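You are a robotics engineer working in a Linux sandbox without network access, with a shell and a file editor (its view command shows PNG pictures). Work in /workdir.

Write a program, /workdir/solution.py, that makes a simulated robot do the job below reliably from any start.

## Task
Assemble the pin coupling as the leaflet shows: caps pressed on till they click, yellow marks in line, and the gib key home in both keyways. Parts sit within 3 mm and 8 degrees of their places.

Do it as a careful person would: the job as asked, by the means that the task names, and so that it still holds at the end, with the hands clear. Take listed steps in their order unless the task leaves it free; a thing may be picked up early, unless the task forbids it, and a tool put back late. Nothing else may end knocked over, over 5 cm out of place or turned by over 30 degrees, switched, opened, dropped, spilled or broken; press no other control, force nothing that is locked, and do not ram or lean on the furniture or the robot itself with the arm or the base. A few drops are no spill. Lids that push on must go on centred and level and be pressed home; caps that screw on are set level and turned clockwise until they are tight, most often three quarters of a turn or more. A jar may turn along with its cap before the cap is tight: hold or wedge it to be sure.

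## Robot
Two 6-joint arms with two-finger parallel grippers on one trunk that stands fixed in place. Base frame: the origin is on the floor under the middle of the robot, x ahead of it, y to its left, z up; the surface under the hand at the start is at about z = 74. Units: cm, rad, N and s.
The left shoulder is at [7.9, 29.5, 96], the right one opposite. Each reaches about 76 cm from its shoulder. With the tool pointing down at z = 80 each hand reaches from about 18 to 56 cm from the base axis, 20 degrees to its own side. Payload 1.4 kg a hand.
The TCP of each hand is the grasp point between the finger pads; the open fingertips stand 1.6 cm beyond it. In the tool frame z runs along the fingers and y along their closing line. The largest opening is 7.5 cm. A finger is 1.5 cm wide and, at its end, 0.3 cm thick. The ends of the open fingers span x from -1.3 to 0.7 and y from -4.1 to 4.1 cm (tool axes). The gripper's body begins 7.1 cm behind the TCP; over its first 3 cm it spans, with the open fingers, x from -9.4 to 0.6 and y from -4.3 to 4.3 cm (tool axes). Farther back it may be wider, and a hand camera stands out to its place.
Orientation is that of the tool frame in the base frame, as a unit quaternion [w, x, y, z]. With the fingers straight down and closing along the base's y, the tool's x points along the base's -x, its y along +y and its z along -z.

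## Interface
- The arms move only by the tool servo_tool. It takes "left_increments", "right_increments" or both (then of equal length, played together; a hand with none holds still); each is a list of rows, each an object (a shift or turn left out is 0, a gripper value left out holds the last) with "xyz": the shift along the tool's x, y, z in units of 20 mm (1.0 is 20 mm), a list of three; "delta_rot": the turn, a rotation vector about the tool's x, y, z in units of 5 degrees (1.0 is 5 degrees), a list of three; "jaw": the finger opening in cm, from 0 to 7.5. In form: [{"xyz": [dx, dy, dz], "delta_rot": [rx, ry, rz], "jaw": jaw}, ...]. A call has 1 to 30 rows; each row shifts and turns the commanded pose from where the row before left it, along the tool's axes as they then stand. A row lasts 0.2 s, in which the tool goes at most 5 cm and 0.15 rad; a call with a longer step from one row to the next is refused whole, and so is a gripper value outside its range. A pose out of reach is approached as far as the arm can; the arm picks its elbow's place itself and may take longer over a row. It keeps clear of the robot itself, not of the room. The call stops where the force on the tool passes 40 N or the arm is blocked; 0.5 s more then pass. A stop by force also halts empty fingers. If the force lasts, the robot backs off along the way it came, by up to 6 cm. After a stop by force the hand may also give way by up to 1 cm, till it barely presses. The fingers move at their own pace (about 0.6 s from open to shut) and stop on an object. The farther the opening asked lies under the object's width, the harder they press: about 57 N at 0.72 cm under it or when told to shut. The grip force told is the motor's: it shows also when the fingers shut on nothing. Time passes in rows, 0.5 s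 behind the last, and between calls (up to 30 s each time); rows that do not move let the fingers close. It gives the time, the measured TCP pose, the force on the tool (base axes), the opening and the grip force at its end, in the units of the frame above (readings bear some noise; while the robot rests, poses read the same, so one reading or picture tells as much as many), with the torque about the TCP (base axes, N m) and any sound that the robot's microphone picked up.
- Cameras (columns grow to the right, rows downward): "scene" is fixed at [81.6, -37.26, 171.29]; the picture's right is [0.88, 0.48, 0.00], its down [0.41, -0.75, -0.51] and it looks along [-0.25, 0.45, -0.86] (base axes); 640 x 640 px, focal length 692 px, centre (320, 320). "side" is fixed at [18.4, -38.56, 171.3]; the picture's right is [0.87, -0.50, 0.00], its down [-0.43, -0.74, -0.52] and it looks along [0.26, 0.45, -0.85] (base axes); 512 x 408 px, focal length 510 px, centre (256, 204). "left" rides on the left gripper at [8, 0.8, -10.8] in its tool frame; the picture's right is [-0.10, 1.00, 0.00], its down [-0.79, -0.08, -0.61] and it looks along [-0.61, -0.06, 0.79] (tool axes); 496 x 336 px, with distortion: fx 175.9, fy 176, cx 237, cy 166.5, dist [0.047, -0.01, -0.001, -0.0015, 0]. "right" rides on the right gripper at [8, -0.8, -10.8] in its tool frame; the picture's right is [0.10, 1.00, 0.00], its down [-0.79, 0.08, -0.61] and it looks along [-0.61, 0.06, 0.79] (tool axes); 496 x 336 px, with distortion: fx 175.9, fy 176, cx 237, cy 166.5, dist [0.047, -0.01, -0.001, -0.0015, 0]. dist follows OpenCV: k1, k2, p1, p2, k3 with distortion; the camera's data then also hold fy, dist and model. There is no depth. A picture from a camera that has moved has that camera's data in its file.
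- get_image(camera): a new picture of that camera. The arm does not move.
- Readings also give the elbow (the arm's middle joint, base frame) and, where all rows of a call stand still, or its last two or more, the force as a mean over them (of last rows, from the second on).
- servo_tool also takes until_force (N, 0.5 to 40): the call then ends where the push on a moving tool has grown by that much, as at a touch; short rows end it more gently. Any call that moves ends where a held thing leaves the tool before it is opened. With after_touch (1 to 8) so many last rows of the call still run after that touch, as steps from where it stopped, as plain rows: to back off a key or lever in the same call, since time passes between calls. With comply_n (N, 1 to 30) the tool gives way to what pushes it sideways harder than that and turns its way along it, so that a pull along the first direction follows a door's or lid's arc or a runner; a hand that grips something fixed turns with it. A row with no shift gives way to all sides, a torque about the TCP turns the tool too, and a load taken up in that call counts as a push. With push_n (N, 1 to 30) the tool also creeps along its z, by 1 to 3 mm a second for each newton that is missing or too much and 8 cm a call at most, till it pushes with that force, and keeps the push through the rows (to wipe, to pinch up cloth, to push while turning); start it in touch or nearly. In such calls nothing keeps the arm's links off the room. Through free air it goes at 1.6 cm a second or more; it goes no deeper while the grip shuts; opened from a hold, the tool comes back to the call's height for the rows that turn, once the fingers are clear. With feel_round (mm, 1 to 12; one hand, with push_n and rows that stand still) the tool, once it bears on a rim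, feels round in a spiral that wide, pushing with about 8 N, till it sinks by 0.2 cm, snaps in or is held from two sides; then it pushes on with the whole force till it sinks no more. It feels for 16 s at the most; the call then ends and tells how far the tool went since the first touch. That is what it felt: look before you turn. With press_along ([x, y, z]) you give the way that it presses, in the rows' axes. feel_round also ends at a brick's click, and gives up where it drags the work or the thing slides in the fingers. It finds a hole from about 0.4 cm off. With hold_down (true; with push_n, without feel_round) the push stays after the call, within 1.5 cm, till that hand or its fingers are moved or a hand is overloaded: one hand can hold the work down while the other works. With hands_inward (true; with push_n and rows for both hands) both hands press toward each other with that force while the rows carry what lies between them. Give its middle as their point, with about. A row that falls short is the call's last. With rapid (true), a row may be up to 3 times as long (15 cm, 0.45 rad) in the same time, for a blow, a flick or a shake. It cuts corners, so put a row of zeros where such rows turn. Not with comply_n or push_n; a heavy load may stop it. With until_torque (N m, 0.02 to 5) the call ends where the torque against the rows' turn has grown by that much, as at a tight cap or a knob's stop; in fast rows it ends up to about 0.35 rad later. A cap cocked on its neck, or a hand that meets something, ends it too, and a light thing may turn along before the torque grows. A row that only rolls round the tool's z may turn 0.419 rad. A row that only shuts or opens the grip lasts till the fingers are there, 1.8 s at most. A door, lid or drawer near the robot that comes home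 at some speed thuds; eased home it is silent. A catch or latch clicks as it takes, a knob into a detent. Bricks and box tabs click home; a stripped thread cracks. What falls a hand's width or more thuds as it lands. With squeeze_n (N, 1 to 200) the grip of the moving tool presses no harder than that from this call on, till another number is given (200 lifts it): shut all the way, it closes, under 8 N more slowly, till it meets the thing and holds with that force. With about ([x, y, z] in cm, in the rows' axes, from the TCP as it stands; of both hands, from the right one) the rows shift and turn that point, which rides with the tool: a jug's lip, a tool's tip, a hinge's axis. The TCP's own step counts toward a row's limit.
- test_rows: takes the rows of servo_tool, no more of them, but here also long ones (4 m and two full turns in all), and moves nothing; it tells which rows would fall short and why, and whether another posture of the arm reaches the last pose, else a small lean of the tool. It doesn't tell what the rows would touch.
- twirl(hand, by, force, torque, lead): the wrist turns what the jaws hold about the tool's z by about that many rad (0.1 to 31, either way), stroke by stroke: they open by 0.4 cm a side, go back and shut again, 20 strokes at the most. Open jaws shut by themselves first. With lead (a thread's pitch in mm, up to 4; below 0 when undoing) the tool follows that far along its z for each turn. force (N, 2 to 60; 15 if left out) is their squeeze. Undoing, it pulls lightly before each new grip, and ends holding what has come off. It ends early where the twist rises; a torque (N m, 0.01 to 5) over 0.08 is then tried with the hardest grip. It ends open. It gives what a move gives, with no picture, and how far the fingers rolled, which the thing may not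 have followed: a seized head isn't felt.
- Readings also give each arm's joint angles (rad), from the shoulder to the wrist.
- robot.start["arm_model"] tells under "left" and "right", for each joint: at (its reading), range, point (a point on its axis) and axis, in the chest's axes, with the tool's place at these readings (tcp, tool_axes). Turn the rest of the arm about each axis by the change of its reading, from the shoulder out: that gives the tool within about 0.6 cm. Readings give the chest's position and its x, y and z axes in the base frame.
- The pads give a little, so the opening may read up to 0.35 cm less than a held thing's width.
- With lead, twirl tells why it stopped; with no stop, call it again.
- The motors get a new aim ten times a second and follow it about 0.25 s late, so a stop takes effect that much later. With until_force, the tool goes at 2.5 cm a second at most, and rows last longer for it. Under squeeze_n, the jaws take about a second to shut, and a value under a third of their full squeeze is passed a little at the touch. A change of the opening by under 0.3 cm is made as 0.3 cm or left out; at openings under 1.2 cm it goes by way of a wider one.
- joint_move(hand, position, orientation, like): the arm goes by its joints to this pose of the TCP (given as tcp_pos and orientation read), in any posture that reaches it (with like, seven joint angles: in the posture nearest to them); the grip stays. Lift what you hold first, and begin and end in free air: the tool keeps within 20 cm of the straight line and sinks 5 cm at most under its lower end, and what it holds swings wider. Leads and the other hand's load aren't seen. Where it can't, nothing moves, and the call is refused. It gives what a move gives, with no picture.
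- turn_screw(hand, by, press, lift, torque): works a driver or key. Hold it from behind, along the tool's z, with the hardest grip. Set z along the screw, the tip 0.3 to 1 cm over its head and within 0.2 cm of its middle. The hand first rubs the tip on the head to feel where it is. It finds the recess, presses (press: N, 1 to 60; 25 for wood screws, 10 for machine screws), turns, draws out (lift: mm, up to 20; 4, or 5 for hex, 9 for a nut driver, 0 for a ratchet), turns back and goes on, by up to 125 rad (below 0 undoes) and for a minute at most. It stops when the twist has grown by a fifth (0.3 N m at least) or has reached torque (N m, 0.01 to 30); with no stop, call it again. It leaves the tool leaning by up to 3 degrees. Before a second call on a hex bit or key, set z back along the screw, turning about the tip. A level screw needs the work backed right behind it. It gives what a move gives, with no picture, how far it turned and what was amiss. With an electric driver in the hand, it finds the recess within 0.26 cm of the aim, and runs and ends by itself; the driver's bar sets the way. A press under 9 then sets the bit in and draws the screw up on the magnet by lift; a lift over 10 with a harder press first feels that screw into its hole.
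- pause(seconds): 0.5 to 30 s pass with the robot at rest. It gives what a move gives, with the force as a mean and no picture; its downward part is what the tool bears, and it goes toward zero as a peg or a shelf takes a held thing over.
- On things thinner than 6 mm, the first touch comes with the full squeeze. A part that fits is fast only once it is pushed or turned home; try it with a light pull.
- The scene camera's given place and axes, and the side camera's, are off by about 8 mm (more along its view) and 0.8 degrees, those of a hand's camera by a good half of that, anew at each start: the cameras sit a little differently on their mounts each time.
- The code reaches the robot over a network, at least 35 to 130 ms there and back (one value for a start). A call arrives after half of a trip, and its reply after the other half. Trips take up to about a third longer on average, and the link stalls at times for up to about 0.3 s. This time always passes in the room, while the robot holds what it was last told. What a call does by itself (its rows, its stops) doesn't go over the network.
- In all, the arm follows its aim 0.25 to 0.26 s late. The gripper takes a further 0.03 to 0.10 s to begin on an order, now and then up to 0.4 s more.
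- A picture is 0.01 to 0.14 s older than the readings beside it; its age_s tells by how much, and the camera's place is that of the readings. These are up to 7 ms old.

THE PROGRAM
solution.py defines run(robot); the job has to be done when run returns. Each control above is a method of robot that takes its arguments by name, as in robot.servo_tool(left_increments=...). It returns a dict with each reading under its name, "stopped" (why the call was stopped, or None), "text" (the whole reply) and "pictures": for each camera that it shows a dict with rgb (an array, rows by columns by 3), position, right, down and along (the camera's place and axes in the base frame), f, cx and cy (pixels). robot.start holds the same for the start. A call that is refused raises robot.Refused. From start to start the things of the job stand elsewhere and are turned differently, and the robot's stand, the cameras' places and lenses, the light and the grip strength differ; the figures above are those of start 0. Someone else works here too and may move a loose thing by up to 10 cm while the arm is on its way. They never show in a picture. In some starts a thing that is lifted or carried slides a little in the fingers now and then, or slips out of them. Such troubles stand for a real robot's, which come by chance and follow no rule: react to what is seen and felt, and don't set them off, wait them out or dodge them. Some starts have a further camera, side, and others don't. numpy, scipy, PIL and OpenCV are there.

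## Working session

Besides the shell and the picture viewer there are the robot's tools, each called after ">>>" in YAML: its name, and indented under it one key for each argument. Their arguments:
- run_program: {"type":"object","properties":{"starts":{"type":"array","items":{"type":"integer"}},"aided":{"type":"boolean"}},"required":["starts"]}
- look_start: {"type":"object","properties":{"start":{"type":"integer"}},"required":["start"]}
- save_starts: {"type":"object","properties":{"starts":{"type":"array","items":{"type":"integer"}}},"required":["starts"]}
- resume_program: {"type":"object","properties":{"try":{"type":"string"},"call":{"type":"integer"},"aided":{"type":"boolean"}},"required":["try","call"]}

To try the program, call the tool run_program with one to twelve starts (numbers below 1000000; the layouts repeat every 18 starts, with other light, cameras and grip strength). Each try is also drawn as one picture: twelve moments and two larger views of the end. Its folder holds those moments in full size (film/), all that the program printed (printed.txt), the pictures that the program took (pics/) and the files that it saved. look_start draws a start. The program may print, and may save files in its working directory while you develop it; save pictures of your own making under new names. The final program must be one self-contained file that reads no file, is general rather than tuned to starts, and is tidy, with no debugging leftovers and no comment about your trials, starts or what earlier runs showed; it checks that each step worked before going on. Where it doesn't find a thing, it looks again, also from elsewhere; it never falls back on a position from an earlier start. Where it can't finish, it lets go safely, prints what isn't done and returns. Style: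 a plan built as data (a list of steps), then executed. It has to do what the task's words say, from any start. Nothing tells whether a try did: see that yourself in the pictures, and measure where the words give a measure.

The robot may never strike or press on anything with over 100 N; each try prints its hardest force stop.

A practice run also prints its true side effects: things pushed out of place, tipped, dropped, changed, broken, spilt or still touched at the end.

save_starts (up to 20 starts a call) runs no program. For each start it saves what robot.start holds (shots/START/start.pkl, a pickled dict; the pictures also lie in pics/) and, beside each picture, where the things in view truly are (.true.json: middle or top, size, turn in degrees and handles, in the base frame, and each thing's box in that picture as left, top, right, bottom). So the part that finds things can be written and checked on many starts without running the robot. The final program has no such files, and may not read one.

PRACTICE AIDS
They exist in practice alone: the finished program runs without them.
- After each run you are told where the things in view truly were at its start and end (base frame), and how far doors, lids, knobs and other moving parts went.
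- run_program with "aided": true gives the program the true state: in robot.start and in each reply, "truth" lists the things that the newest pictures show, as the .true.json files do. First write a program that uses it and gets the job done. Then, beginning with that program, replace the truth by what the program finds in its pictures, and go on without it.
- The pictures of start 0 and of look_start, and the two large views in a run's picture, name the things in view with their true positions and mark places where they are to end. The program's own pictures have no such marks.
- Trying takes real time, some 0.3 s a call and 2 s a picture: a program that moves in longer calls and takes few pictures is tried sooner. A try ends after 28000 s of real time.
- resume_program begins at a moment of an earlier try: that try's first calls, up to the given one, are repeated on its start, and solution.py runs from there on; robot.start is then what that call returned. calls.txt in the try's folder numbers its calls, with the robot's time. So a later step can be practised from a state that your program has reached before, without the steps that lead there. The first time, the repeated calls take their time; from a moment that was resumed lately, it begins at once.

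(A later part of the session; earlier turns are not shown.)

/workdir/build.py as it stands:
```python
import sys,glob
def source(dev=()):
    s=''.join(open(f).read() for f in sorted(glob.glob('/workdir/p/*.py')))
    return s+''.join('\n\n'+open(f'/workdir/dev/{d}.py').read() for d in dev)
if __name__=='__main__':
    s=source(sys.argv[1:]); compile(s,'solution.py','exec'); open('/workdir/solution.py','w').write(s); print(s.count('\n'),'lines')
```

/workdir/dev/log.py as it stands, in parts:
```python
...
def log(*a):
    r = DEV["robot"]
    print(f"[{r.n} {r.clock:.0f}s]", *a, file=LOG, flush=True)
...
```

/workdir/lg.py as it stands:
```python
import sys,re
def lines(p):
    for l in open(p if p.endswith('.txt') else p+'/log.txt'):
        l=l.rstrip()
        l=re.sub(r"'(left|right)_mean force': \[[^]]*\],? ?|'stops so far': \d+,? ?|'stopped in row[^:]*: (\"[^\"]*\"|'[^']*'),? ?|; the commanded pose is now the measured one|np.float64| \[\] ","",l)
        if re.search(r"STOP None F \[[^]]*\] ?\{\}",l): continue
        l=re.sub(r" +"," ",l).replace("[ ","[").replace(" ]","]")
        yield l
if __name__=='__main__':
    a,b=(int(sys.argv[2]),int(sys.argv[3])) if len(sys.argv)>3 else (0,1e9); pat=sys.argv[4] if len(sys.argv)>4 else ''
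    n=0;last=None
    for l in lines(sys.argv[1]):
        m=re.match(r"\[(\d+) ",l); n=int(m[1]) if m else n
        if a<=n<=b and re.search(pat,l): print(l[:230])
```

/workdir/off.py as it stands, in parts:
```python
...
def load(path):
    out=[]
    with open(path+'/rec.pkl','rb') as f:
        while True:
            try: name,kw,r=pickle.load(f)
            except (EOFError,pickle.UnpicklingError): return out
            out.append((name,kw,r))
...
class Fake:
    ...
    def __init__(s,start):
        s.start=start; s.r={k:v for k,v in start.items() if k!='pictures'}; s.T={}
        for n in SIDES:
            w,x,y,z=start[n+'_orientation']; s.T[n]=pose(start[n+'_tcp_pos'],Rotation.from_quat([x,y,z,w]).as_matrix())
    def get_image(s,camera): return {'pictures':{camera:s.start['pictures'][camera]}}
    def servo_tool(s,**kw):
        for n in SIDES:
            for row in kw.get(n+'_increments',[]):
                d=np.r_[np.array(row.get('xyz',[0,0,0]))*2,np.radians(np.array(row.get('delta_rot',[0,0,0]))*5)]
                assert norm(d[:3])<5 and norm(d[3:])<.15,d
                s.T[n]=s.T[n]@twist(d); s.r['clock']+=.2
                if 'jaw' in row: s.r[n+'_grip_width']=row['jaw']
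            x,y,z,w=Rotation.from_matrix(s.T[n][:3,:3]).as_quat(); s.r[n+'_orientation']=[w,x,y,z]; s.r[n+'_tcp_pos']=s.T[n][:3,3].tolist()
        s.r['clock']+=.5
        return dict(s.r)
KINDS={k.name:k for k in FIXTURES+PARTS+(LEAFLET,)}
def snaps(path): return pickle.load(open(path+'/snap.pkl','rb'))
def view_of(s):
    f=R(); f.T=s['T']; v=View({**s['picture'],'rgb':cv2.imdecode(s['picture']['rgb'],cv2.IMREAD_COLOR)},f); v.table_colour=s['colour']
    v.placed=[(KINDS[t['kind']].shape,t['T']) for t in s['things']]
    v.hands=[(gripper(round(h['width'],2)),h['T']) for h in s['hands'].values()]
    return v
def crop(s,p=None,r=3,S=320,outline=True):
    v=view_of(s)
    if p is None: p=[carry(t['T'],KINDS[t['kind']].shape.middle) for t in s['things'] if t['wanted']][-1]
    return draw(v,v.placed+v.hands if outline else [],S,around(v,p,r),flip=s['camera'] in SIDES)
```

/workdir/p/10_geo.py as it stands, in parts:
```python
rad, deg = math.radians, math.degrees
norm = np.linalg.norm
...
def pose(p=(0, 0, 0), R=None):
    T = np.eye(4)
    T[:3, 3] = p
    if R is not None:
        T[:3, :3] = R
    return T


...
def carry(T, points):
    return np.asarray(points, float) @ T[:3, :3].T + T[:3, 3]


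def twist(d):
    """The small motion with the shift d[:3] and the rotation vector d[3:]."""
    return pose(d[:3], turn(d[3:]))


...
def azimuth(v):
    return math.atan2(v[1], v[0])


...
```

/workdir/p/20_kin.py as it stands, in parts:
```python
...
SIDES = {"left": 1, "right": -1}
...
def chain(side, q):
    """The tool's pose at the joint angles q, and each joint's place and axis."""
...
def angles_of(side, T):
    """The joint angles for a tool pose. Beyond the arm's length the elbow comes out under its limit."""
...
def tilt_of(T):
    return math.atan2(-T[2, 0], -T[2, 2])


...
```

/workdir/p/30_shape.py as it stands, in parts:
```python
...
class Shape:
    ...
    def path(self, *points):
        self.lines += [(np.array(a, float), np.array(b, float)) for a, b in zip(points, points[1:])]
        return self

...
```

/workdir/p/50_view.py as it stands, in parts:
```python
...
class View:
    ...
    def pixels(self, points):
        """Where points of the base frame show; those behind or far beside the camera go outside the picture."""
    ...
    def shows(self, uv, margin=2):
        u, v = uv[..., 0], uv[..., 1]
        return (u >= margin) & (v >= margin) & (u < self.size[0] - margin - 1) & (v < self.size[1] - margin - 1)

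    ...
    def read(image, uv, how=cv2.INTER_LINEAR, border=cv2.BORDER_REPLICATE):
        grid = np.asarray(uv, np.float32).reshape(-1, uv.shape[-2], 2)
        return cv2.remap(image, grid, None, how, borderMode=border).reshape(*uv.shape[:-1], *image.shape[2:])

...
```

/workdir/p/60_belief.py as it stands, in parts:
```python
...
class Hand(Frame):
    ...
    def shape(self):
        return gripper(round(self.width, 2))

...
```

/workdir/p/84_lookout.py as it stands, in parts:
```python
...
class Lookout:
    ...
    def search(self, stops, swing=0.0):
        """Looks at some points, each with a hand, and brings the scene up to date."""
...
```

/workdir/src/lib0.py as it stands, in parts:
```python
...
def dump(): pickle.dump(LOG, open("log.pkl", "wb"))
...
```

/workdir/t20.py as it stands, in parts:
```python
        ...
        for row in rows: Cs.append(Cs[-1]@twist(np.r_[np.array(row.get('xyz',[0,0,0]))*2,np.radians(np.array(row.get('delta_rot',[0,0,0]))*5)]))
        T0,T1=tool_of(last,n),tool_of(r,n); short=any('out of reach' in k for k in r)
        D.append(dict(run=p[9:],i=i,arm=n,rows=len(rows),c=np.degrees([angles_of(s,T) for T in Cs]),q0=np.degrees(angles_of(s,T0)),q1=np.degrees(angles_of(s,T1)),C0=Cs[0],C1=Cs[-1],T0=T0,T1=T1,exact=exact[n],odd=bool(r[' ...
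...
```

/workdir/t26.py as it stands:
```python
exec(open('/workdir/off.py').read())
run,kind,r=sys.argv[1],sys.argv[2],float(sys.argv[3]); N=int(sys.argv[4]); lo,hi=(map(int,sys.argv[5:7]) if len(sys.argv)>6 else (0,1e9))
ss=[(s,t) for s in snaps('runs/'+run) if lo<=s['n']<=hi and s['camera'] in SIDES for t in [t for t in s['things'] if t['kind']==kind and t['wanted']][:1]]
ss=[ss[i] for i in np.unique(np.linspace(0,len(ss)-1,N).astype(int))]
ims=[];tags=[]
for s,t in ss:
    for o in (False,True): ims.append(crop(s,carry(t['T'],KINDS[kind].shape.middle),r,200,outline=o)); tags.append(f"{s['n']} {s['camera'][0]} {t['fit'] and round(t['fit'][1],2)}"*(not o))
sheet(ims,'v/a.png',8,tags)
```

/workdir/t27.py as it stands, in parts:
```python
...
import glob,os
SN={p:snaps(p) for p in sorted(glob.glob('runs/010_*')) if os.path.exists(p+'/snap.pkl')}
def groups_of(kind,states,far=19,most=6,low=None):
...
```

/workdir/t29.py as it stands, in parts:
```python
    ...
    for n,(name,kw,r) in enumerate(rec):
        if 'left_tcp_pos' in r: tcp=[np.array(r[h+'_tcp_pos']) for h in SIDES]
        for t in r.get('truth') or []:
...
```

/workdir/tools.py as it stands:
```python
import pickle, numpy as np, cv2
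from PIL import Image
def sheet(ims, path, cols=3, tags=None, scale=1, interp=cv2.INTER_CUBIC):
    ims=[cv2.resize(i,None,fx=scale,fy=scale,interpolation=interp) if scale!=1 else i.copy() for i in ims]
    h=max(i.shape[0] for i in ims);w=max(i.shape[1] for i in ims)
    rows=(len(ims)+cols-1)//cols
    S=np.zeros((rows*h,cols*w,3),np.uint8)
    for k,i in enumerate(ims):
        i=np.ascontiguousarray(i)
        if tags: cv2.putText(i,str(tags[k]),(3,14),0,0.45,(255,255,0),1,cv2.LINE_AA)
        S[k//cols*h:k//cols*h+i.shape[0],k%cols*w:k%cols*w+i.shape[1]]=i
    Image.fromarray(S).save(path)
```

```bash
cd /workdir; cat > t31.py <<'EOF'
exec(open('/workdir/off.py').read())
for p,a,b in [('9',660,722),('50',750,786),('17',641,684),('13',638,676),('51',436,500)]:
    rec=load('runs/010_start'+p); print('==',p)
    last=None
    for n,(name,kw,r) in enumerate(rec):
        if a<=n<=b:
            if name=='servo_tool' and (r.get('heard') or 'until_force' in kw or 'push_n' in kw):
                h='left' if 'left_increments' in kw else 'right'
                print(n,{k:v for k,v in kw.items() if 'incr' not in k and 'along' not in k},len(kw[h+'_increments']),r.get('heard'),str(r['stopped'])[:30],r[h+'_ft_force'],r[h+'_tcp_pos'],r[h+'_grip_width'])
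            c=[(t['centre'],t['foot_top_z'][0],t['tilt']) for t in r.get('truth') or [] if 'cap' in t['name'] and 81<t['centre'][2]<83.1]
            if c and c!=last and name=='get_image' and kw['camera']==h: print('    ',n,c); last=c
        if name=='servo_tool' and ('until_force' in kw): h='left' if 'left_increments' in kw else 'right'
EOF
python3 t31.py | cut -c1-220
```

```text
== 9
682 {'until_force': 25} 9 snap None [-6.4, -3.6, 14.0] [53.21, 6.7, 83.58] 1.5
694 {'until_force': 15.0} 2 None None [-4.4, -3.6, 1.5] [66.51, -4.73, 76.43] 3.09
714 {'until_force': 25} 11 None None [-5.2, -4.4, 14.2] [53.34, 1.89, 83.37] 1.53
== 50
766 {'until_force': 25} 11 None None [-2.1, -1.2, 16.3] [53.57, -3.91, 82.78] 1.5
778 {'until_force': 15.0} 2 None None [-0.9, 0.1, 1.8] [28.7, -13.92, 75.75] 3.12
== 17
664 {'until_force': 25} 10 None None [-8.1, 5.5, 16.5] [53.33, -4.09, 83.57] 1.52
677 {'until_force': 15.0} 2 None None [1.0, 0.9, 1.1] [40.54, 3.93, 76.19] 3.1
== 13
654 {'until_force': 25} 10 None None [-1.7, 1.0, 17.4] [53.42, 1.46, 83.09] 1.52
666 {'until_force': 15.0} 3 None None [-1.5, -0.9, 1.0] [33.17, -23.13, 76.12] 3.12
== 51
446 {'until_force': 25} 10 None None [-6.6, -3.8, 11.8] [53.45, 2.7, 85.01] 1.5
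449 {'push_n': 25, 'feel_round': 3} 3 None None [-4.9, -3.5, 9.0] [53.35, 2.92, 84.93] 1.5
471 {'until_force': 25} 8 None None [-9.2, -6.8, 16.6] [52.52, 2.4, 84.81] 1.5
474 {'push_n': 25, 'feel_round': 3} 3 None None [0.5, 0.9, 8.0] [52.03, 2.1, 84.94] 1.5
496 {'until_force': 25} 8 snap None [-7.5, -4.0, 18.8] [52.42, 2.23, 84.51] 1.5
```

```bash
cd /workdir; cat > t32.py <<'EOF'
"joint stiffness from lag changes and reported wrench changes"
exec(open('/workdir/off.py').read())
import glob
D=[]
def tool(r,h):
    w,x,y,z=r[h+'_orientation']; return pose(r[h+'_tcp_pos'],Rotation.from_quat([x,y,z,w]).as_matrix())
def tau(r,h):
    T=tool(r,h); q=angles_of(SIDES[h],T); _,P,A=chain(SIDES[h],q)
    return q,np.cross(A,T[:3,3]-P)@np.array(r[h+'_ft_force'])/100+A@np.array(r[h+'_ft_torque'])
for p in sorted(glob.glob('runs/010_*')):
    prev=None
    for n,(name,kw,r) in enumerate(load(p)):
        if name=='servo_tool' and prev is not None and not r['stopped'] and 'push_n' not in kw and not any('out of reach' in k for k in r):
            h='left' if 'left_increments' in kw else 'right'; T=tool(prev,h)
            for row in kw[h+'_increments']: T=T@twist(np.r_[np.array(row.get('xyz',[0,0,0]))*2,np.radians(np.array(row.get('delta_rot',[0,0,0]))*5)])
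            (q0,t0),(q1,t1)=tau(prev,h),tau(r,h)
            if norm(T[:3,3]-tool(prev,h)[:3,3])<5: D.append(np.r_[angles_of(SIDES[h],T)-q1,t1-t0,norm(np.subtract(r[h+'_ft_force'],prev[h+'_ft_force'])),q1-q0])
        if 'left_tcp_pos' in r: prev=r
D=np.array(D); pickle.dump(D,open('v/stiff.pkl','wb')); print(len(D))
for sel,name in((D[:,12]>0,'all'),(D[:,12]>10,'big')):
  for j in range(6):
    x,y=D[sel,6+j],D[sel,j]; c=-(x@y)/(x@x)
    print(name,sel.sum(),j+1,'k Nm/rad %.1f'%(1/c),'rms lag deg %.3f resid %.3f'%(deg(y.std()),deg((y+c*x).std())),'tau rms %.2f'%x.std())
EOF
python3 t32.py
```

```text
Traceback (most recent call last):
  File "/workdir/t32.py", line 13, in <module>
    if name=='servo_tool' and prev is not None and not r['stopped'] and 'push_n' not in kw and not any('out of reach' in k for k in r):
                                                       ~^^^^^^^^^^^
KeyError: 'stopped'
```

```bash
cd /workdir; sed -i "s/not r\['stopped'\] and/not r.get('stopped',1) and/" t32.py; python3 t32.py; grep -l Refused runs/010*/log.txt; grep -h -A0 "Refused" runs/010*/log.txt | cut -c1-200 | sort | uniq -c
```

```text
2301
all 2301 1 k Nm/rad -37312.0 rms lag deg 0.096 resid 0.096 tau rms 0.40
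all 2301 2 k Nm/rad 557.2 rms lag deg 0.381 resid 0.344 tau rms 1.62
all 2301 3 k Nm/rad -4319.6 rms lag deg 0.631 resid 0.631 tau rms 1.43
all 2301 4 k Nm/rad 1086.0 rms lag deg 0.626 resid 0.624 tau rms 0.97
all 2301 5 k Nm/rad 209.3 rms lag deg 0.231 resid 0.228 tau rms 0.14
all 2301 6 k Nm/rad 387.0 rms lag deg 0.188 resid 0.187 tau rms 0.09
big 148 1 k Nm/rad 2908.2 rms lag deg 0.083 resid 0.082 tau rms 0.62
big 148 2 k Nm/rad 518.9 rms lag deg 0.793 resid 0.549 tau rms 5.17
big 148 3 k Nm/rad 8195.5 rms lag deg 0.885 resid 0.885 tau rms 3.47
big 148 4 k Nm/rad 1560.4 rms lag deg 1.094 resid 1.090 tau rms 2.12
big 148 5 k Nm/rad 85.3 rms lag deg 0.311 resid 0.282 tau rms 0.20
big 148 6 k Nm/rad -296.6 rms lag deg 0.234 resid 0.231 tau rms 0.20
runs/010_start13/log.txt
      1 --
      2 Refused: row 1 steps farther than a row can; nothing moved
```

```bash
cd /workdir; cat > t33.py <<'EOF'
exec(open('/workdir/t32.py').read().split("for p in")[0])
for p in sorted(glob.glob('runs/010_*')):
    prev=None
    for n,(name,kw,r) in enumerate(load(p)):
        if name=='servo_tool' and prev is not None and not r.get('stopped',1) and 'push_n' not in kw and not any('out of reach' in k for k in r):
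            h='left' if 'left_increments' in kw else 'right'; T=tool(prev,h)
            for row in kw[h+'_increments']: T=T@twist(np.r_[np.array(row.get('xyz',[0,0,0]))*2,np.radians(np.array(row.get('delta_rot',[0,0,0]))*5)])
            (q0,t0),(q1,t1)=tau(prev,h),tau(r,h); dF=np.subtract(r[h+'_ft_force'],prev[h+'_ft_force'])
            if 'until_force' in kw and dF[2]>8: D.append((p[-2:],n,kw['until_force'],(T-tool(prev,h))[:3,3],(T-tool(r,h))[:3,3],dF,np.degrees(angles_of(SIDES[h],T)-q1),t1-t0,deg(tilt_of(T)),deg(azimuth(T[:3,1]))-90,q1))
pickle.dump(D,open('v/stiff.pkl','wb')); print(len(D))
for d in D[::3]: print(d[0],d[1],d[2],'cmd',d[3],'lag',d[4],'dF',d[5].round(0),'dq',d[6].round(1),'tau',d[7].round(1),round(d[8]),round(d[9]))
EOF
python3 t33.py | sed 's/  */ /g;s/\[ /[/g'
```

```text
0
```

```bash
cd /workdir; python3 - <<'EOF'
s=open('t33.py').read().replace("pickle.dump(D","        if 'left_tcp_pos' in r: prev=r\npickle.dump(D"); open('t33.py','w').write(s)
EOF
python3 t33.py | sed 's/  */ /g;s/\[ /[/g'
```

```text
29
13 616 25 cmd [-0.04 0.13 -2.48] lag [-0.84 -0.42 -1.29] dF [-4. -2. 11.] dq [0.1 1. 0.2 1.6 -0.2 -0.1] tau [0.1 -5.3 -2.3 -0.2 0. 0. ] 36 31
13 735 25 cmd [0. 0.12 -2.6 ] lag [-0.14 -0.11 -1.25] dF [-2. -1. 17.] dq [-0. 1. 1. -1.3 0.1 0. ] tau [-0. -8.3 -4.4 -0.4 -0. -0. ] 22 31
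16 785 25 cmd [0.2 -0.05 -2.79] lag [0.25 0.01 -1.32] dF [-2. -0. 19.] dq [-0.2 0.8 1.4 -2.4 0.1 -0. ] tau [0.6 -9.3 -4.7 0. 0.2 0. ] 15 44
17 664 25 cmd [-0.04 -0.01 -2.52] lag [-0.41 0.31 -1.32] dF [-4. 3. 18.] dq [0. 0.5 1.7 -1.1 -0.1 -0.2] tau [0.2 -9.2 -4.6 -0.5 0.2 -0. ] 33 -28
36 310 10.0 cmd [-0.01 0.06 -2.46] lag [-0.1 0.06 -0.45] dF [5. -2. 9.] dq [-0. 0.4 0.4 -0.4 0.2 0.1] tau [0.4 -4.7 -3.9 -1.5 0.1 0. ] 14 -32
41 362 25 cmd [0.03 0.02 -2.5 ] lag [0.08 -0.03 -1.14] dF [1. -1. 20.] dq [-0.1 1. 1.1 -2.2 -0.1 0. ] tau [-0.5 -8.5 -5.5 -0.8 -0.1 0. ] 19 29
50 731 25 cmd [-0.19 -0. -2.68] lag [-0.45 -0.21 -1.19] dF [-1. -2. 16.] dq [0.1 1. 0.6 -0.2 -0.2 0.2] tau [-0.5 -8.1 -4.5 -0.6 -0.1 0.1] 22 31
50 848 25 cmd [0.02 -0.16 -2.49] lag [-0.02 -0.08 -1.3 ] dF [-3. -0. 18.] dq [-0. 1. 1. -1.6 -0.1 -0.1] tau [0.5 -8.3 -3.9 0.5 0.2 -0. ] 11 30
51 496 25 cmd [-0.02 -0.08 -2.58] lag [-0.62 -0.3 -1.93] dF [-8. -5. 16.] dq [0.1 1.7 -0.5 2.1 0.2 0. ] tau [0.1 -7.3 -2.8 -1.2 -0. 0. ] 56 28
t9 682 25 cmd [0.14 -0.01 -2.35] lag [-0.33 -0.11 -1.36] dF [-10. -8. 13.] dq [0.1 0.8 1.2 -1. 0.1 -0.4] tau [-0.1 -6. -1.3 1.7 -0.1 0.1] 32 31
```

```bash
cd /workdir; cat v/rp1.txt v/rp2.txt | tr '\n' ' '; python3 t26.py 010_start9 buffer 2.2 16 466 510
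```

```text
runs/010_start36 ok runs/010_start2 ok runs/010_start39 ok runs/010_start41 ok runs/010_start43 ok runs/010_start9 ok runs/010_start50 ok runs/010_start16 ok runs/010_start17 ok runs/010_start13 ok 
```

View /workdir/v/a.png

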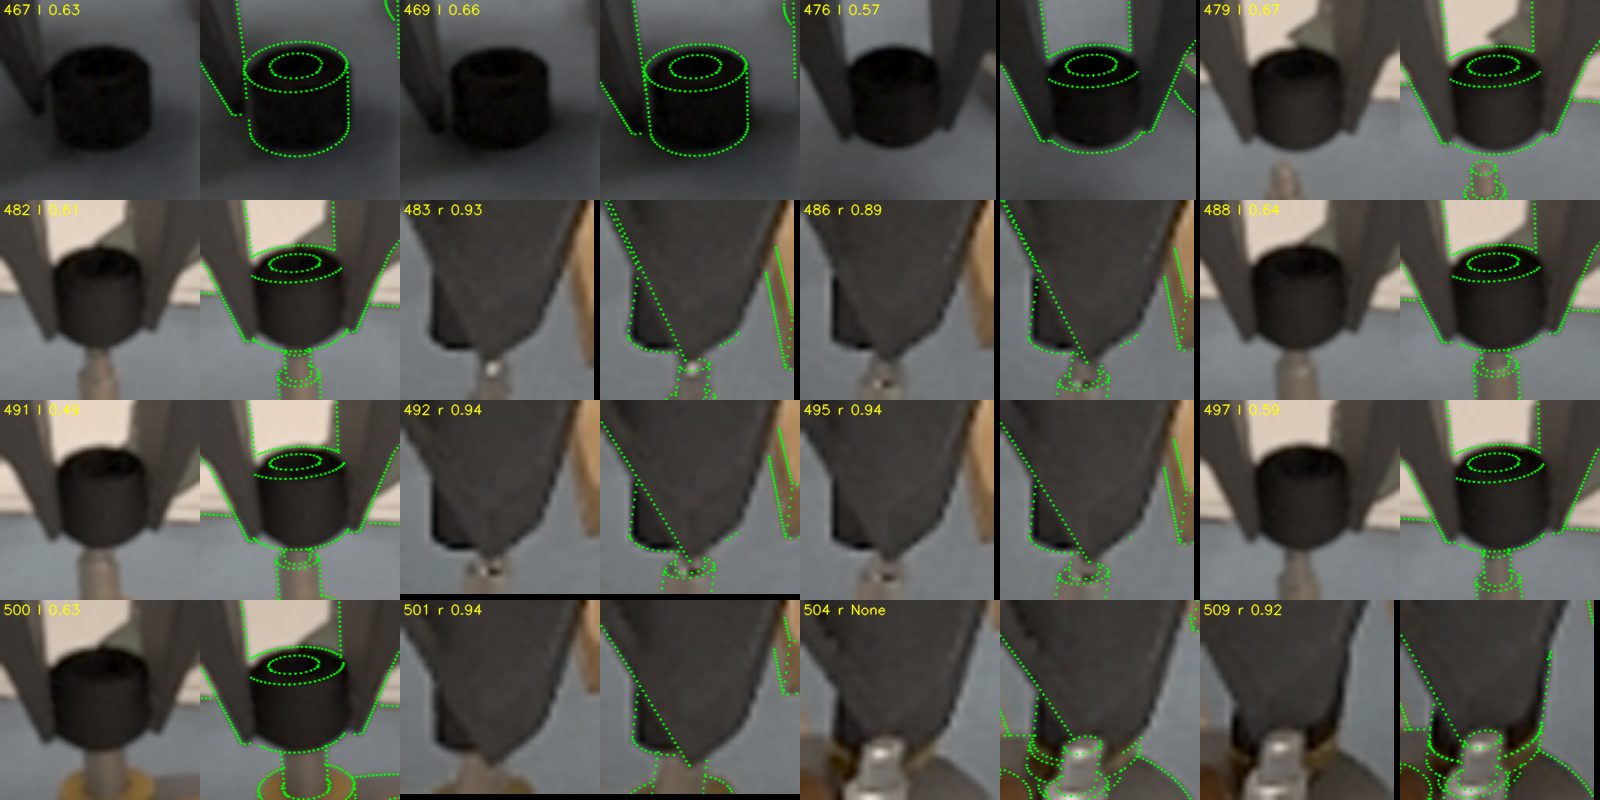

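```bash
cd /workdir; python3 lg.py runs/010_start9 755 870 | grep -v SEARCHED | cut -c1-190 | grep -v "obs off" | head -30; python3 t26.py 010_start9 shaft 4.0 12 755 803
```

```text
[755 700s] SLIP upper half
[757 703s] STOP stopped in row 8 (right hand): force F [-5.5 -5.1 -5.2]{}
[760 722s] STOP None F [-5.1 -1.8 2.1]{'the right tool went since the first touch': [0.08, 0.0, -0.01]}
[767 726s] put -> [1.76 3.16]
[767 726s] STEP shaft
[767 726s] PICK shaft [42.54 10.44 74.01] left tilt -5 head 31 open 3.4 cost 0.6
[770 735s] confirm [42.54 10.45 74.01] rate 0.65 sur 0.1 sig [0.18 0.14 0.22]
[770 735s] picked w 4.0 F 0.1 grip err mm/deg None
[770 735s] PICK shaft [42.54 10.45 74.01] left tilt 25 head -112 open 3.4 cost 0.5
[772 742s] confirm [42.52 10.47 74.01] rate 0.78 sur 16.3 sig [0.21 0.16 0.16]
[774 743s] confirm [42.52 10.46 74.01] rate 0.67 sur 2.0 sig [0.22 0.17 0.19]
[782 749s] picked w 1.92 F 59.8 grip err mm/deg [-1.17 -1. -0.16 -0. 0.01 -0.36]
[782 749s] PUT shaft [51.15 3.87 80.83] 2.8
[784 758s] watch from [0.72 -32.52 9.69] tilt 25 head 30
[793 765s] STOP stopped in row 16 (left hand): force F [-5.5 3. -2.5]{}
[800 769s] put -> [1.53 1.65]
[800 769s] STEP gib key
[800 769s] PICK gib key [59.11 29.34 74.51] left tilt 23 head -72 open 2.0 cost 0.5
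[802 775s] forget gib key [59.11 29.34 74.51]
[804 775s] TROUBLE the gib key isn't where it was
[828 803s] PICK gib key [59.07 29.28 74.57] left tilt 23 head -79 open 2.0 cost 0.6
[830 809s] confirm [59.13 29.26 74.57] rate 0.78 sur 4.5 sig [0.29 0.47 0.25]
[832 810s] confirm [59.11 29.26 74.58] rate 0.77 sur 2.4 sig [0.22 0.46 0.23]
[842 817s] picked w 0.49 F 60.3 grip err mm/deg [0.06 1.73 2. 0.7 0.03 -0.66]
[842 817s] PUT gib key [38.25 23.89 74.62] 1.4
[844 824s] watch from [0.02 -25.05 13.22] tilt 24 head -90
[856 831s] STOP stopped in row 10 (left hand): force F [0.1 0.1 2.3]{}
[863 834s] put -> [1.56 2.27]
[863 834s] PICK gib key [38.24 23.89 74.67] right tilt 40 head -270 open 2.0 cost 0.8
[864 836s] STOP None F [-7.4 -23.4 22.5]{'right hand out of reach, approached as far as the arm can': 'row 5 (row 5: the arm would meet the other arm; short by 1.6 cm and 0.052 rad)'}
```

View /workdir/v/a.png

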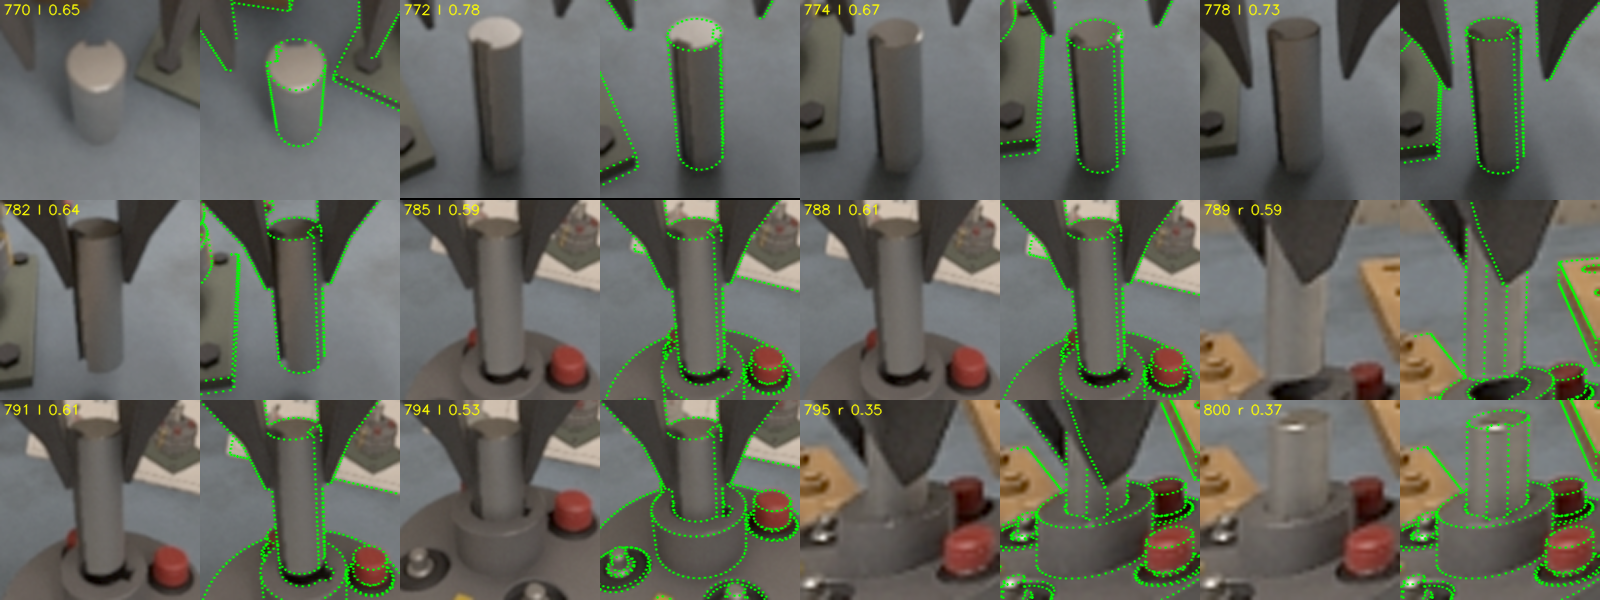

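```bash
cd /workdir; cat t24.py; time python3 t24.py | tail -30
```

```text
exec(open('/workdir/off.py').read()); from plot import scatter
import glob
D=pickle.load(open('v/moves.pkl','rb'))
R_=[]
for p in sorted(glob.glob('runs/010_*/snap.pkl')):
    run=p.split('/')[1][4:]; ss=snaps(p[:-9])
    for arm in SIDES:
        side=SIDES[arm]; M=[d for d in D if d['run']==run and d['arm']==arm]; prev=None
        for s in ss:
            if s['camera']!=arm: continue
            h=s['hands'][arm]; b=[t for t in s['things'] if t['kind']=='lower half'][0]
            if not b['fit'] or norm(b['T'][:3,3]-s['T'][:3,3])>22: prev=None; continue
            if prev:
                s0,h0,b0=prev; mv=[d for d in M if s0['n']<d['i']<s['n']]
                if len(mv)==1 and mv[0]['rows']<=2 and not mv[0]['odd'] and not mv[0]['jaw'] and h['held']:
                    k=M.index(mv[0]); off=h0['true_q']-h0['q']; mount=inv(h0['T'])@s0['T']; B=b0['T']; e=[]
                    for x,hh,bb in((s0,h0,b0),(s,h,b)):
                        cam=chain(side,hh['q']+off)[0]@mount; true=B@inv(bb['fit'][0])@x['T']; pt=carry(inv(true),carry(B,(0,0,5.2)))
                        d=carry(true,pt)-carry(cam,pt); r=unit((B[:3,3]-root_of(side))*(1,1,0)); e.append(np.array([d@r,d@np.cross(Z,r),d[2]])*10)
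                    dm=(mv[0]['T1']-mv[0]['T0'])[:3,3]*10
                    R_.append(np.r_[e[1]-e[0],dm@r,dm@np.cross(Z,r),dm[2],mv[0]['q1']-mv[0]['q0'],M[k-1]['q1']-M[k-1]['q0']])
            prev=s,h,b
R_=np.array(R_); print(len(R_),1.48*np.median(abs(R_[:,:3]),0))
ims=[scatter(R_[:,3+k],R_[:,k],4,330,R_[:,12]>0,'hidden~moved %d'%k) for k in range(3)]+[scatter(R_[:,6+j],R_[:,1 if j in(0,4,5) else 0],(1,4),330,R_[:,12+j]>0,'J%d'%(j+1)) for j in (0,3,4)]
sheet(ims,'v/a.png',3)
for k in range(3):
    y=R_[:,k]; Xs=np.clip(R_[:,6:],-.4,.4); w=np.ones(len(y))
    for _ in range(6):
        co=np.linalg.lstsq(Xs*w[:,None],y*w,rcond=None)[0]; r=y-Xs@co; w=1/np.sqrt(1+(r/(1.5*np.median(abs(r))))**2)
    print(k,(1.48*np.median(abs(r))).round(2),co)
384 [0.81 1.21 1.18]
0 0.66 [ 0.45 -0.04 -1.23 -0.58  0.35  0.26 -0.22 -0.56 -0.23 -0.58 -0.4  -0.22]
1 1.01 [-2.69  0.21  0.03 -0.14 -1.25  0.24  1.2  -0.19  0.77  0.7   1.44  0.61]
2 1.06 [ 0.29  1.02 -1.93 -1.26  0.06 -0.02 -0.18 -1.48 -0.41 -0.61 -0.36  0.41]
real	0m2.433s
user	0m1.206s
sys	0m0.368s
```

View /workdir/v/a.png

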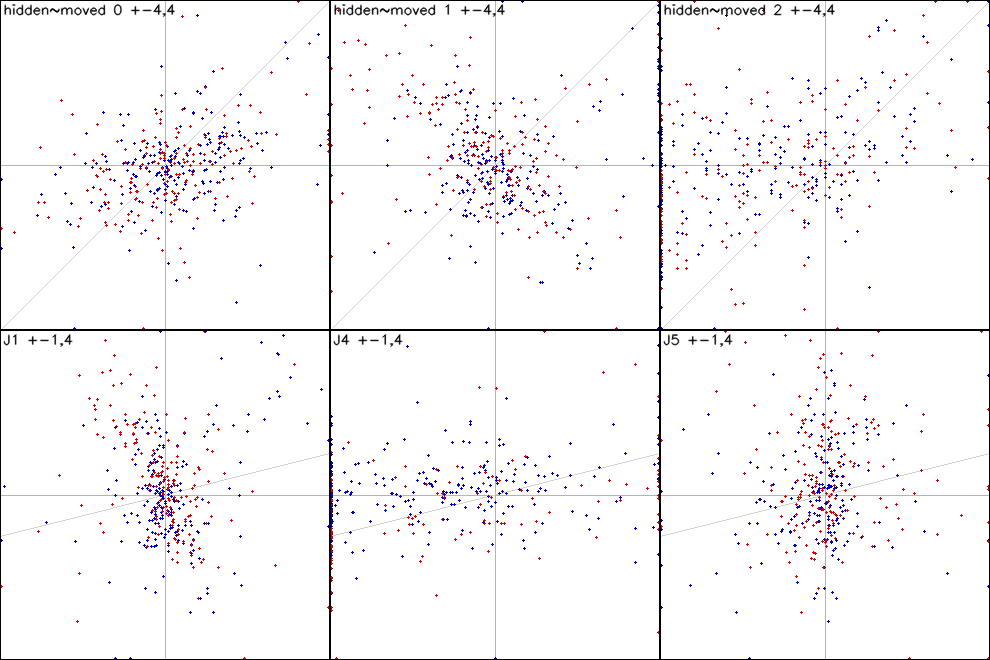

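```bash
cd /workdir; cat > t34.py <<'EOF'
exec(open('/workdir/t32.py').read().split("for p in")[0])
k=0
for p in ['9','50','51']:
    rec=load('runs/010_start'+p)
    for n,(name,kw,r) in enumerate(rec):
        if 'push_n' in kw or (kw.get('until_force')==25):
            h='left' if 'left_increments' in kw else 'right'; out=[f"{p}:{n} {'push%d'%kw['push_n'] if 'push_n' in kw else 'until'} z={r[h+'_tcp_pos'][2]} Fz={r[h+'_ft_force'][2]}"]
            z=r[h+'_tcp_pos'][2]; c=0
            for name2,kw2,r2 in rec[n+1:n+9]:
                if h+'_tcp_pos' not in r2: continue
                if name2=='servo_tool':
                    rows=kw2.get(h+'_increments',[]); up=sum(tool(r2,h)[2,:3]@np.array(x.get('xyz',[0,0,0]))*2 for x in rows)
                    out.append(f"[{'jaw' if 'jaw' in rows[0] else 'up%.1f'%up} dz={r2[h+'_tcp_pos'][2]-z:.2f} F={r2[h+'_ft_force'][2]}]"); c+=1
                    if c==2: break
                elif len(out)==1: out.append(f"(dz={r2[h+'_tcp_pos'][2]-z:.2f} F={r2[h+'_ft_force'][2]})")
            k+=1
            if k%2: print(*out)
print(rec[449][2]['text'][:1500])
EOF
python3 t34.py
```

```text
9:259 push10 z=82.58 Fz=11.1 [up1.9 dz=0.80 F=-1.0] [up0.0 dz=1.01 F=0.2]
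9:403 push10 z=82.75 Fz=10.7 [up1.8 dz=1.07 F=-0.3] [up-0.2 dz=0.88 F=-1.1]
9:453 push10 z=80.83 Fz=6.6 [jaw dz=0.05 F=11.0] [up1.2 dz=0.49 F=-0.6]
9:551 push10 z=81.74 Fz=0.5 [jaw dz=-0.06 F=-0.2] [up1.2 dz=0.64 F=-0.9]
9:638 push10 z=81.63 Fz=4.0 [jaw dz=0.03 F=-0.8] [up1.2 dz=0.84 F=-0.9]
9:714 until z=83.37 Fz=14.2 [jaw dz=0.37 F=-0.2] [up2.4 dz=0.85 F=-1.0]
50:518 push10 z=82.31 Fz=1.0 [up1.8 dz=1.37 F=-3.2] [up-0.1 dz=1.27 F=-1.7]
50:612 push10 z=80.51 Fz=1.5 [jaw dz=-0.24 F=-0.6] [up0.9 dz=0.41 F=0.0]
50:699 push10 z=80.64 Fz=6.8 [jaw dz=-1.01 F=7.5] [up0.2 dz=-0.88 F=3.3]
50:766 until z=82.78 Fz=16.3 [jaw dz=-1.03 F=1.1] [up1.2 dz=-0.33 F=-0.9]
50:848 until z=83.01 Fz=17.8 [jaw dz=-1.04 F=0.3] [up1.2 dz=-0.21 F=-0.3]
51:414 push10 z=82.21 Fz=2.6 [jaw dz=-0.07 F=0.2] [up1.2 dz=0.78 F=-1.5]
51:449 push25 z=84.93 Fz=9.0 [up1.3 dz=0.25 F=0.2] [up0.0 dz=0.75 F=-0.6]
51:474 push25 z=84.94 Fz=8.0 [up1.5 dz=0.25 F=1.5] [up0.2 dz=0.25 F=0.0]
51:547 until z=84.14 Fz=19.3 [jaw dz=-1.17 F=4.0] [up1.1 dz=-0.62 F=-1.4]
51:665 push10 z=84.78 Fz=5.4 [up3.1 dz=2.29 F=-7.4] [up-0.0 dz=1.92 F=-6.6]Traceback (most recent call last):
  File "/workdir/t34.py", line 13, in <module>
    out.append(f"[{'jaw' if 'jaw' in rows[0] else 'up%.1f'%up} dz={r2[h+'_tcp_pos'][2]-z:.2f} F={r2[h+'_ft_force'][2]}]"); c+=1
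                                     ~~~~^^^
IndexError: list index out of range
```

```bash
cd /workdir; cat > t35.py <<'EOF'
"the pictures at which a confirm failed"
exec(open('/workdir/off.py').read())
import re,glob,os
ims=[];tags=[]
for p in sys.argv[1:]:
    if not os.path.exists(p+'/snap.pkl'): continue
    L=open(p+'/log.txt').read().split('\n'); ss=None
    for i,l in enumerate(L):
        m=re.match(r"\[(\d+) .*forget (.*) \[(.*)\]",l)
        if m and any("isn't where" in x or 'missed' in x for x in L[i+1:i+8]) and not 'forget' in L[i-1]:
            ss=ss or snaps(p); n=int(m[1]); pos=np.array(m[3].split(),float)
            s=[s for s in ss if s['n']<=n and s['camera'] in SIDES][-1]
            t=min(s['things'],key=lambda t:norm(t['T'][:3,3]-pos)); k=KINDS[t['kind']]; c=carry(t['T'],k.shape.middle)
            if pos[2]<73 or norm(pos[:2]-[28,0])<1: continue
            tr=min(s['truth'],key=lambda x:norm(c-x['centre']))
            ims.append(crop(s,c,4.5,260)); tags.append(f"{p[-2:]}:{n} {k.name[:4]} {t['fit'] and round(t['fit'][1],2)} {tr['name'][:8]} {norm(c-tr['centre']):.1f}")
sheet(ims,'v/a.png',6,tags)
EOF
python3 t35.py runs/010_start*
```

```text
Traceback (most recent call last):
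  File "/workdir/t35.py", line 16, in <module>
    ims.append(crop(s,c,4.5,260)); tags.append(f"{p[-2:]}:{n} {k.name[:4]} {t['fit'] and round(t['fit'][1],2)} {tr['name'][:8]} {norm(c-tr['centre']):.1f}")
               ~~~~^^^^^^^^^^^^^
  File "<string>", line 94, in crop
  File "<string>", line 14, in draw
cv2.error: OpenCV(4.12.0) /io/opencv/modules/imgproc/src/resize.cpp:4208: error: (-215:Assertion failed) !ssize.empty() in function 'resize'
```

View /workdir/v/a.png

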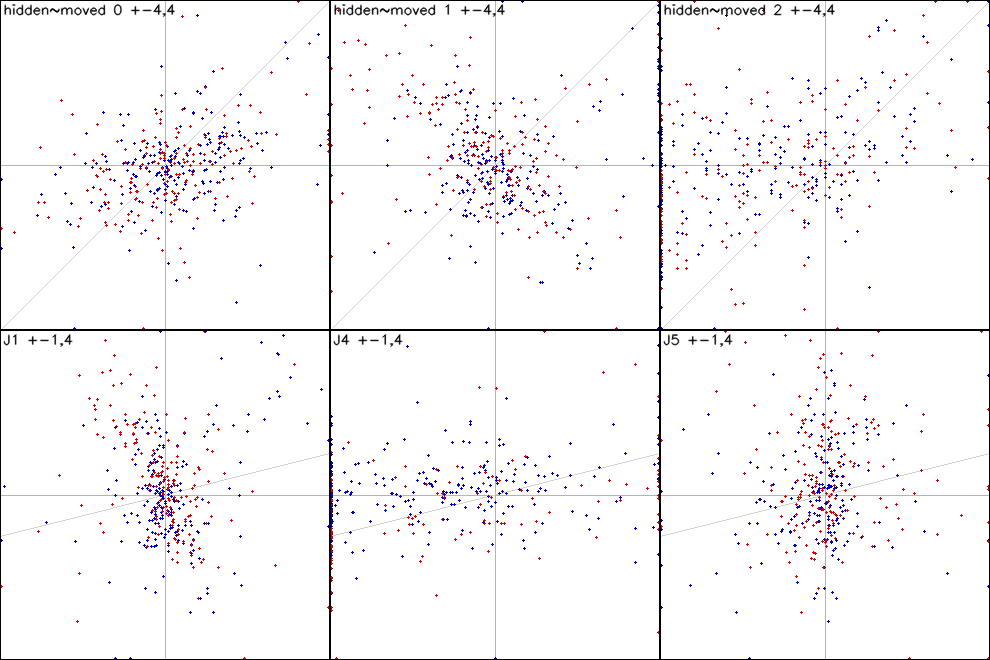

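```bash
cd /workdir; python3 - <<'EOF'
s=open('t35.py').read()
s=s.replace("            tr=min","            if not view_of(s).shows(view_of(s).pixels(c)): continue\n            tr=min")
open('t35.py','w').write(s)
EOF
python3 t35.py runs/010_start*
```

```text
(no output)
```

View /workdir/v/a.png

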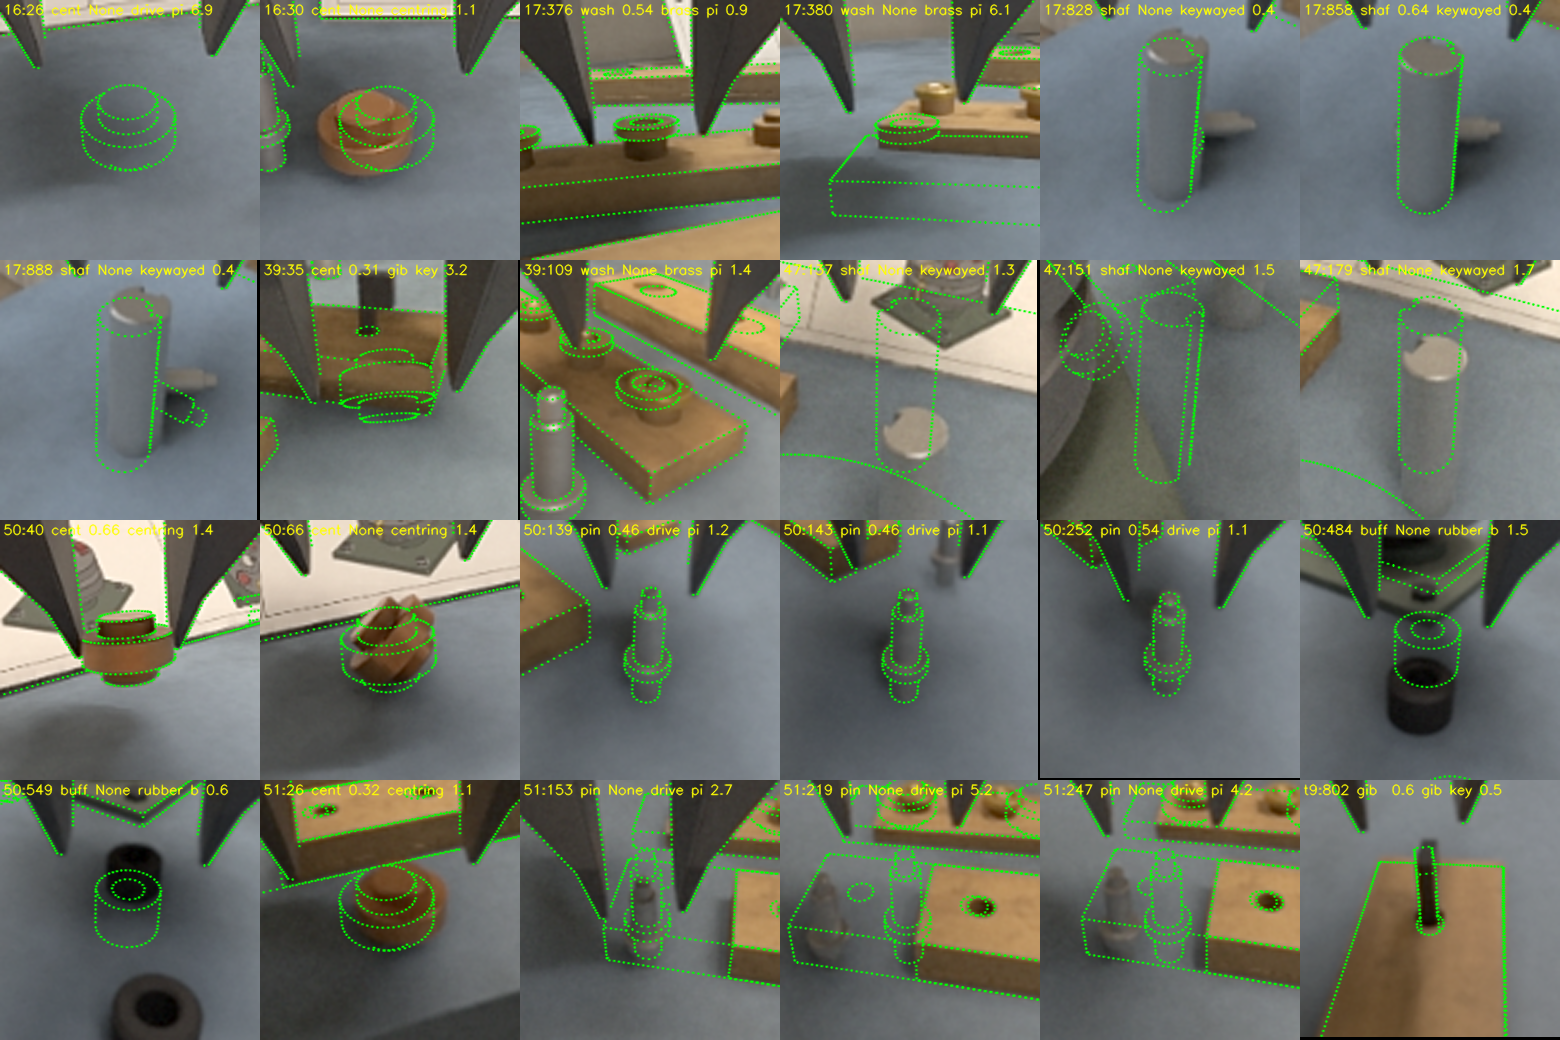

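```bash
cd /workdir; cat > t36.py <<'EOF'
exec(open('/workdir/off.py').read())
import re,glob,os
rates={}
for p in sorted(glob.glob('runs/010_*')):
    L=open(p+'/log.txt').read().split('\n'); ss=None; kind=None
    for i,l in enumerate(L):
        m=re.search(r"PICK (.*?) \[",l)
        if m: kind=m[1]; pick=l
        m=re.search(r"confirm .* rate ([\d.]+)",l)
        if m: rates.setdefault(kind,[]).append(float(m[1]))
        m=re.match(r"\[(\d+) .*TROUBLE out of reach",l)
        if m:
            ss=ss or snaps(p); s=[s for s in ss if s['n']<=int(m[1])][-1]; h=s['hands']['left' if ' left ' in pick else 'right']
            print(p[-2:],m[1],kind,'held' if h['held'] else 'free',h['q'],'tilt',round(deg(tilt_of(h['T']))),h['T'][:3,3])
for k,v in rates.items(): print(k,len(v),np.percentile(v,[0,5,25,50]))
EOF
python3 t36.py; for x in "17 362 378" "17 197 276" ; do set -- $x; echo "== $1"; python3 lg.py runs/010_start$1 $2 $3 | grep -v SEARCHED | cut -c1-150 | awk 'NR<4||NR%3==0||/STOP|put|TROUBLE/'; done
```

```text
13 590 buffer held [ 0.55  1.06  0.77  1.14  0.01 -0.  ] tilt 12 [49.19 -3.19 84.33]
16 471 buffer held [-0.61  0.79  1.32  0.63  0.07  0.07] tilt 23 [47.44  1.89 83.27]
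16 570 buffer held [ 0.77  1.02  0.8   1.04  0.   -0.01] tilt 15 [43.34  5.68 84.77]
16 807 cap held [0.7  0.87 1.07 0.96 0.03 0.06] tilt 13 [43.22  0.84 85.34]
36 385 washer held [-0.46  1.1   0.7   1.1  -0.09 -0.35] tilt 16 [53.45  6.78 84.43]
36 550 upper half held [0.67 1.09 0.75 0.82 0.32 0.58] tilt 31 [50.93  7.59 84.4 ]
47 149 shaft free [0.43 1.38 0.34 1.08 0.26 0.6 ] tilt 25 [57.75 -3.1  79.61]
51 617 upper half held [ 0.58  1.11  0.53  1.19 -0.11 -0.63] tilt 14 [50.75 -2.49 87.44]
centring piece 28 [0.24 0.35 0.7  0.77]
pin 64 [0.24 0.32 0.44 0.48]
washer 47 [0.35 0.48 0.65 0.67]
buffer 61 [0.46 0.61 0.79 0.85]
cap 50 [0.77 0.78 0.84 0.89]
upper half 22 [0.69 0.72 0.75 0.78]
shaft 18 [0.4  0.43 0.52 0.7 ]
gib key 16 [0.66 0.66 0.69 0.7 ]
== 17
[365 346s] obs off [0.23 -0.17 0.01] lean 0.0 sig [0.21 0.15 0.17] low:0.82/2 pin:0.47/1 was:0.70/0 | low:0.79/4 pin:0.28/0 was:0.39/1
[365 346s] put -> [1.64 2.4]
[365 346s] STEP washer 3
[369 352s] confirm [47.03 25.3 76.14] rate 0.52 sur 8.1 sig [0.15 0.25 0.14]
[376 358s] TROUBLE the fingers missed the washer
[376 358s] PICK washer [48.38 30.02 76.01] left tilt 40 head 6 open 3.6 cost 0.7
== 17
[197 188s] picked w 0.86 F 53.7 grip err mm/deg [-0.23 -0.08 0. -0.07 -0.08 -0.06]
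[197 188s] PUT pin [48.94 -3.15 77.94] 1.2
[198 191s] STOP None F [-4.3 9.4 -0.3]{'left hand out of reach, approached as far as the arm can': 'row 9 (row 9: the arm would meet the other arm; sh
[206 200s] obs off [1.53 -9.82 24.19] lean 1.7 sig [0.21 0.14 0.15] low:0.82/2 pin:0.28/0 | low:0.76/2 pin:0.44/1
[215 204s] obs off [1.64 -5.25 15.88] lean 1.0 sig [0.2 0.13 0.13] low:0.82/3 pin:0.31/0 | low:0.77/1 pin:0.36/0
[222 209s] STOP stopped in row 5 (left hand): force F [-3.4 3.2 0.]{}
[225 227s] STOP None F [-3.3 1.3 8.]{'the left tool went since the first touch': [0.02, 0.02, -0.02]}
[227 227s] obs off [6.03 -8.79 12.88] lean 6.3 sig [0.27 0.14 0.15] low:0.80/2 pin:0.36/0 | low:0.77/6 pin:0.24/0
[237 232s] obs off [-6.37 8.4 12.96] lean 2.5 sig [0.47 0.16 0.32] low:0.82/1 | low:0.78/6
[246 236s] obs off [-2.73 4.66 12.65] lean 1.3 sig [0.6 0.16 0.41] low:0.82/1 | low:0.78/5
[247 237s] STOP stopped in row 3 (left hand): force F [-4.5 2.5 1.]{}
[250 255s] STOP None F [-3.9 1.8 6.]{'the left tool went since the first touch': [0.02, 0.05, -0.01]}
[259 259s] obs off [-12.24 15. 9.79] lean 4.5 sig [0.59 0.16 0.41] low:0.81/2 pin:0.36/1 | low:0.76/2
[268 263s] obs off [-13.21 14.49 7.39] lean 4.2 sig [0.55 0.15 0.39] low:0.81/2 pin:0.39/0 | low:0.75/3
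[272 268s] STOP stopped in row 7 (left hand): force F [0. 0. 0.8]{}
[274 268s] obs off [-14.62 15.54 0.39] lean 4.4 sig [0.27 0.16 0.17] low:0.80/1 pin:0.47/0 | low:0.78/2 pin:0.23/1
```

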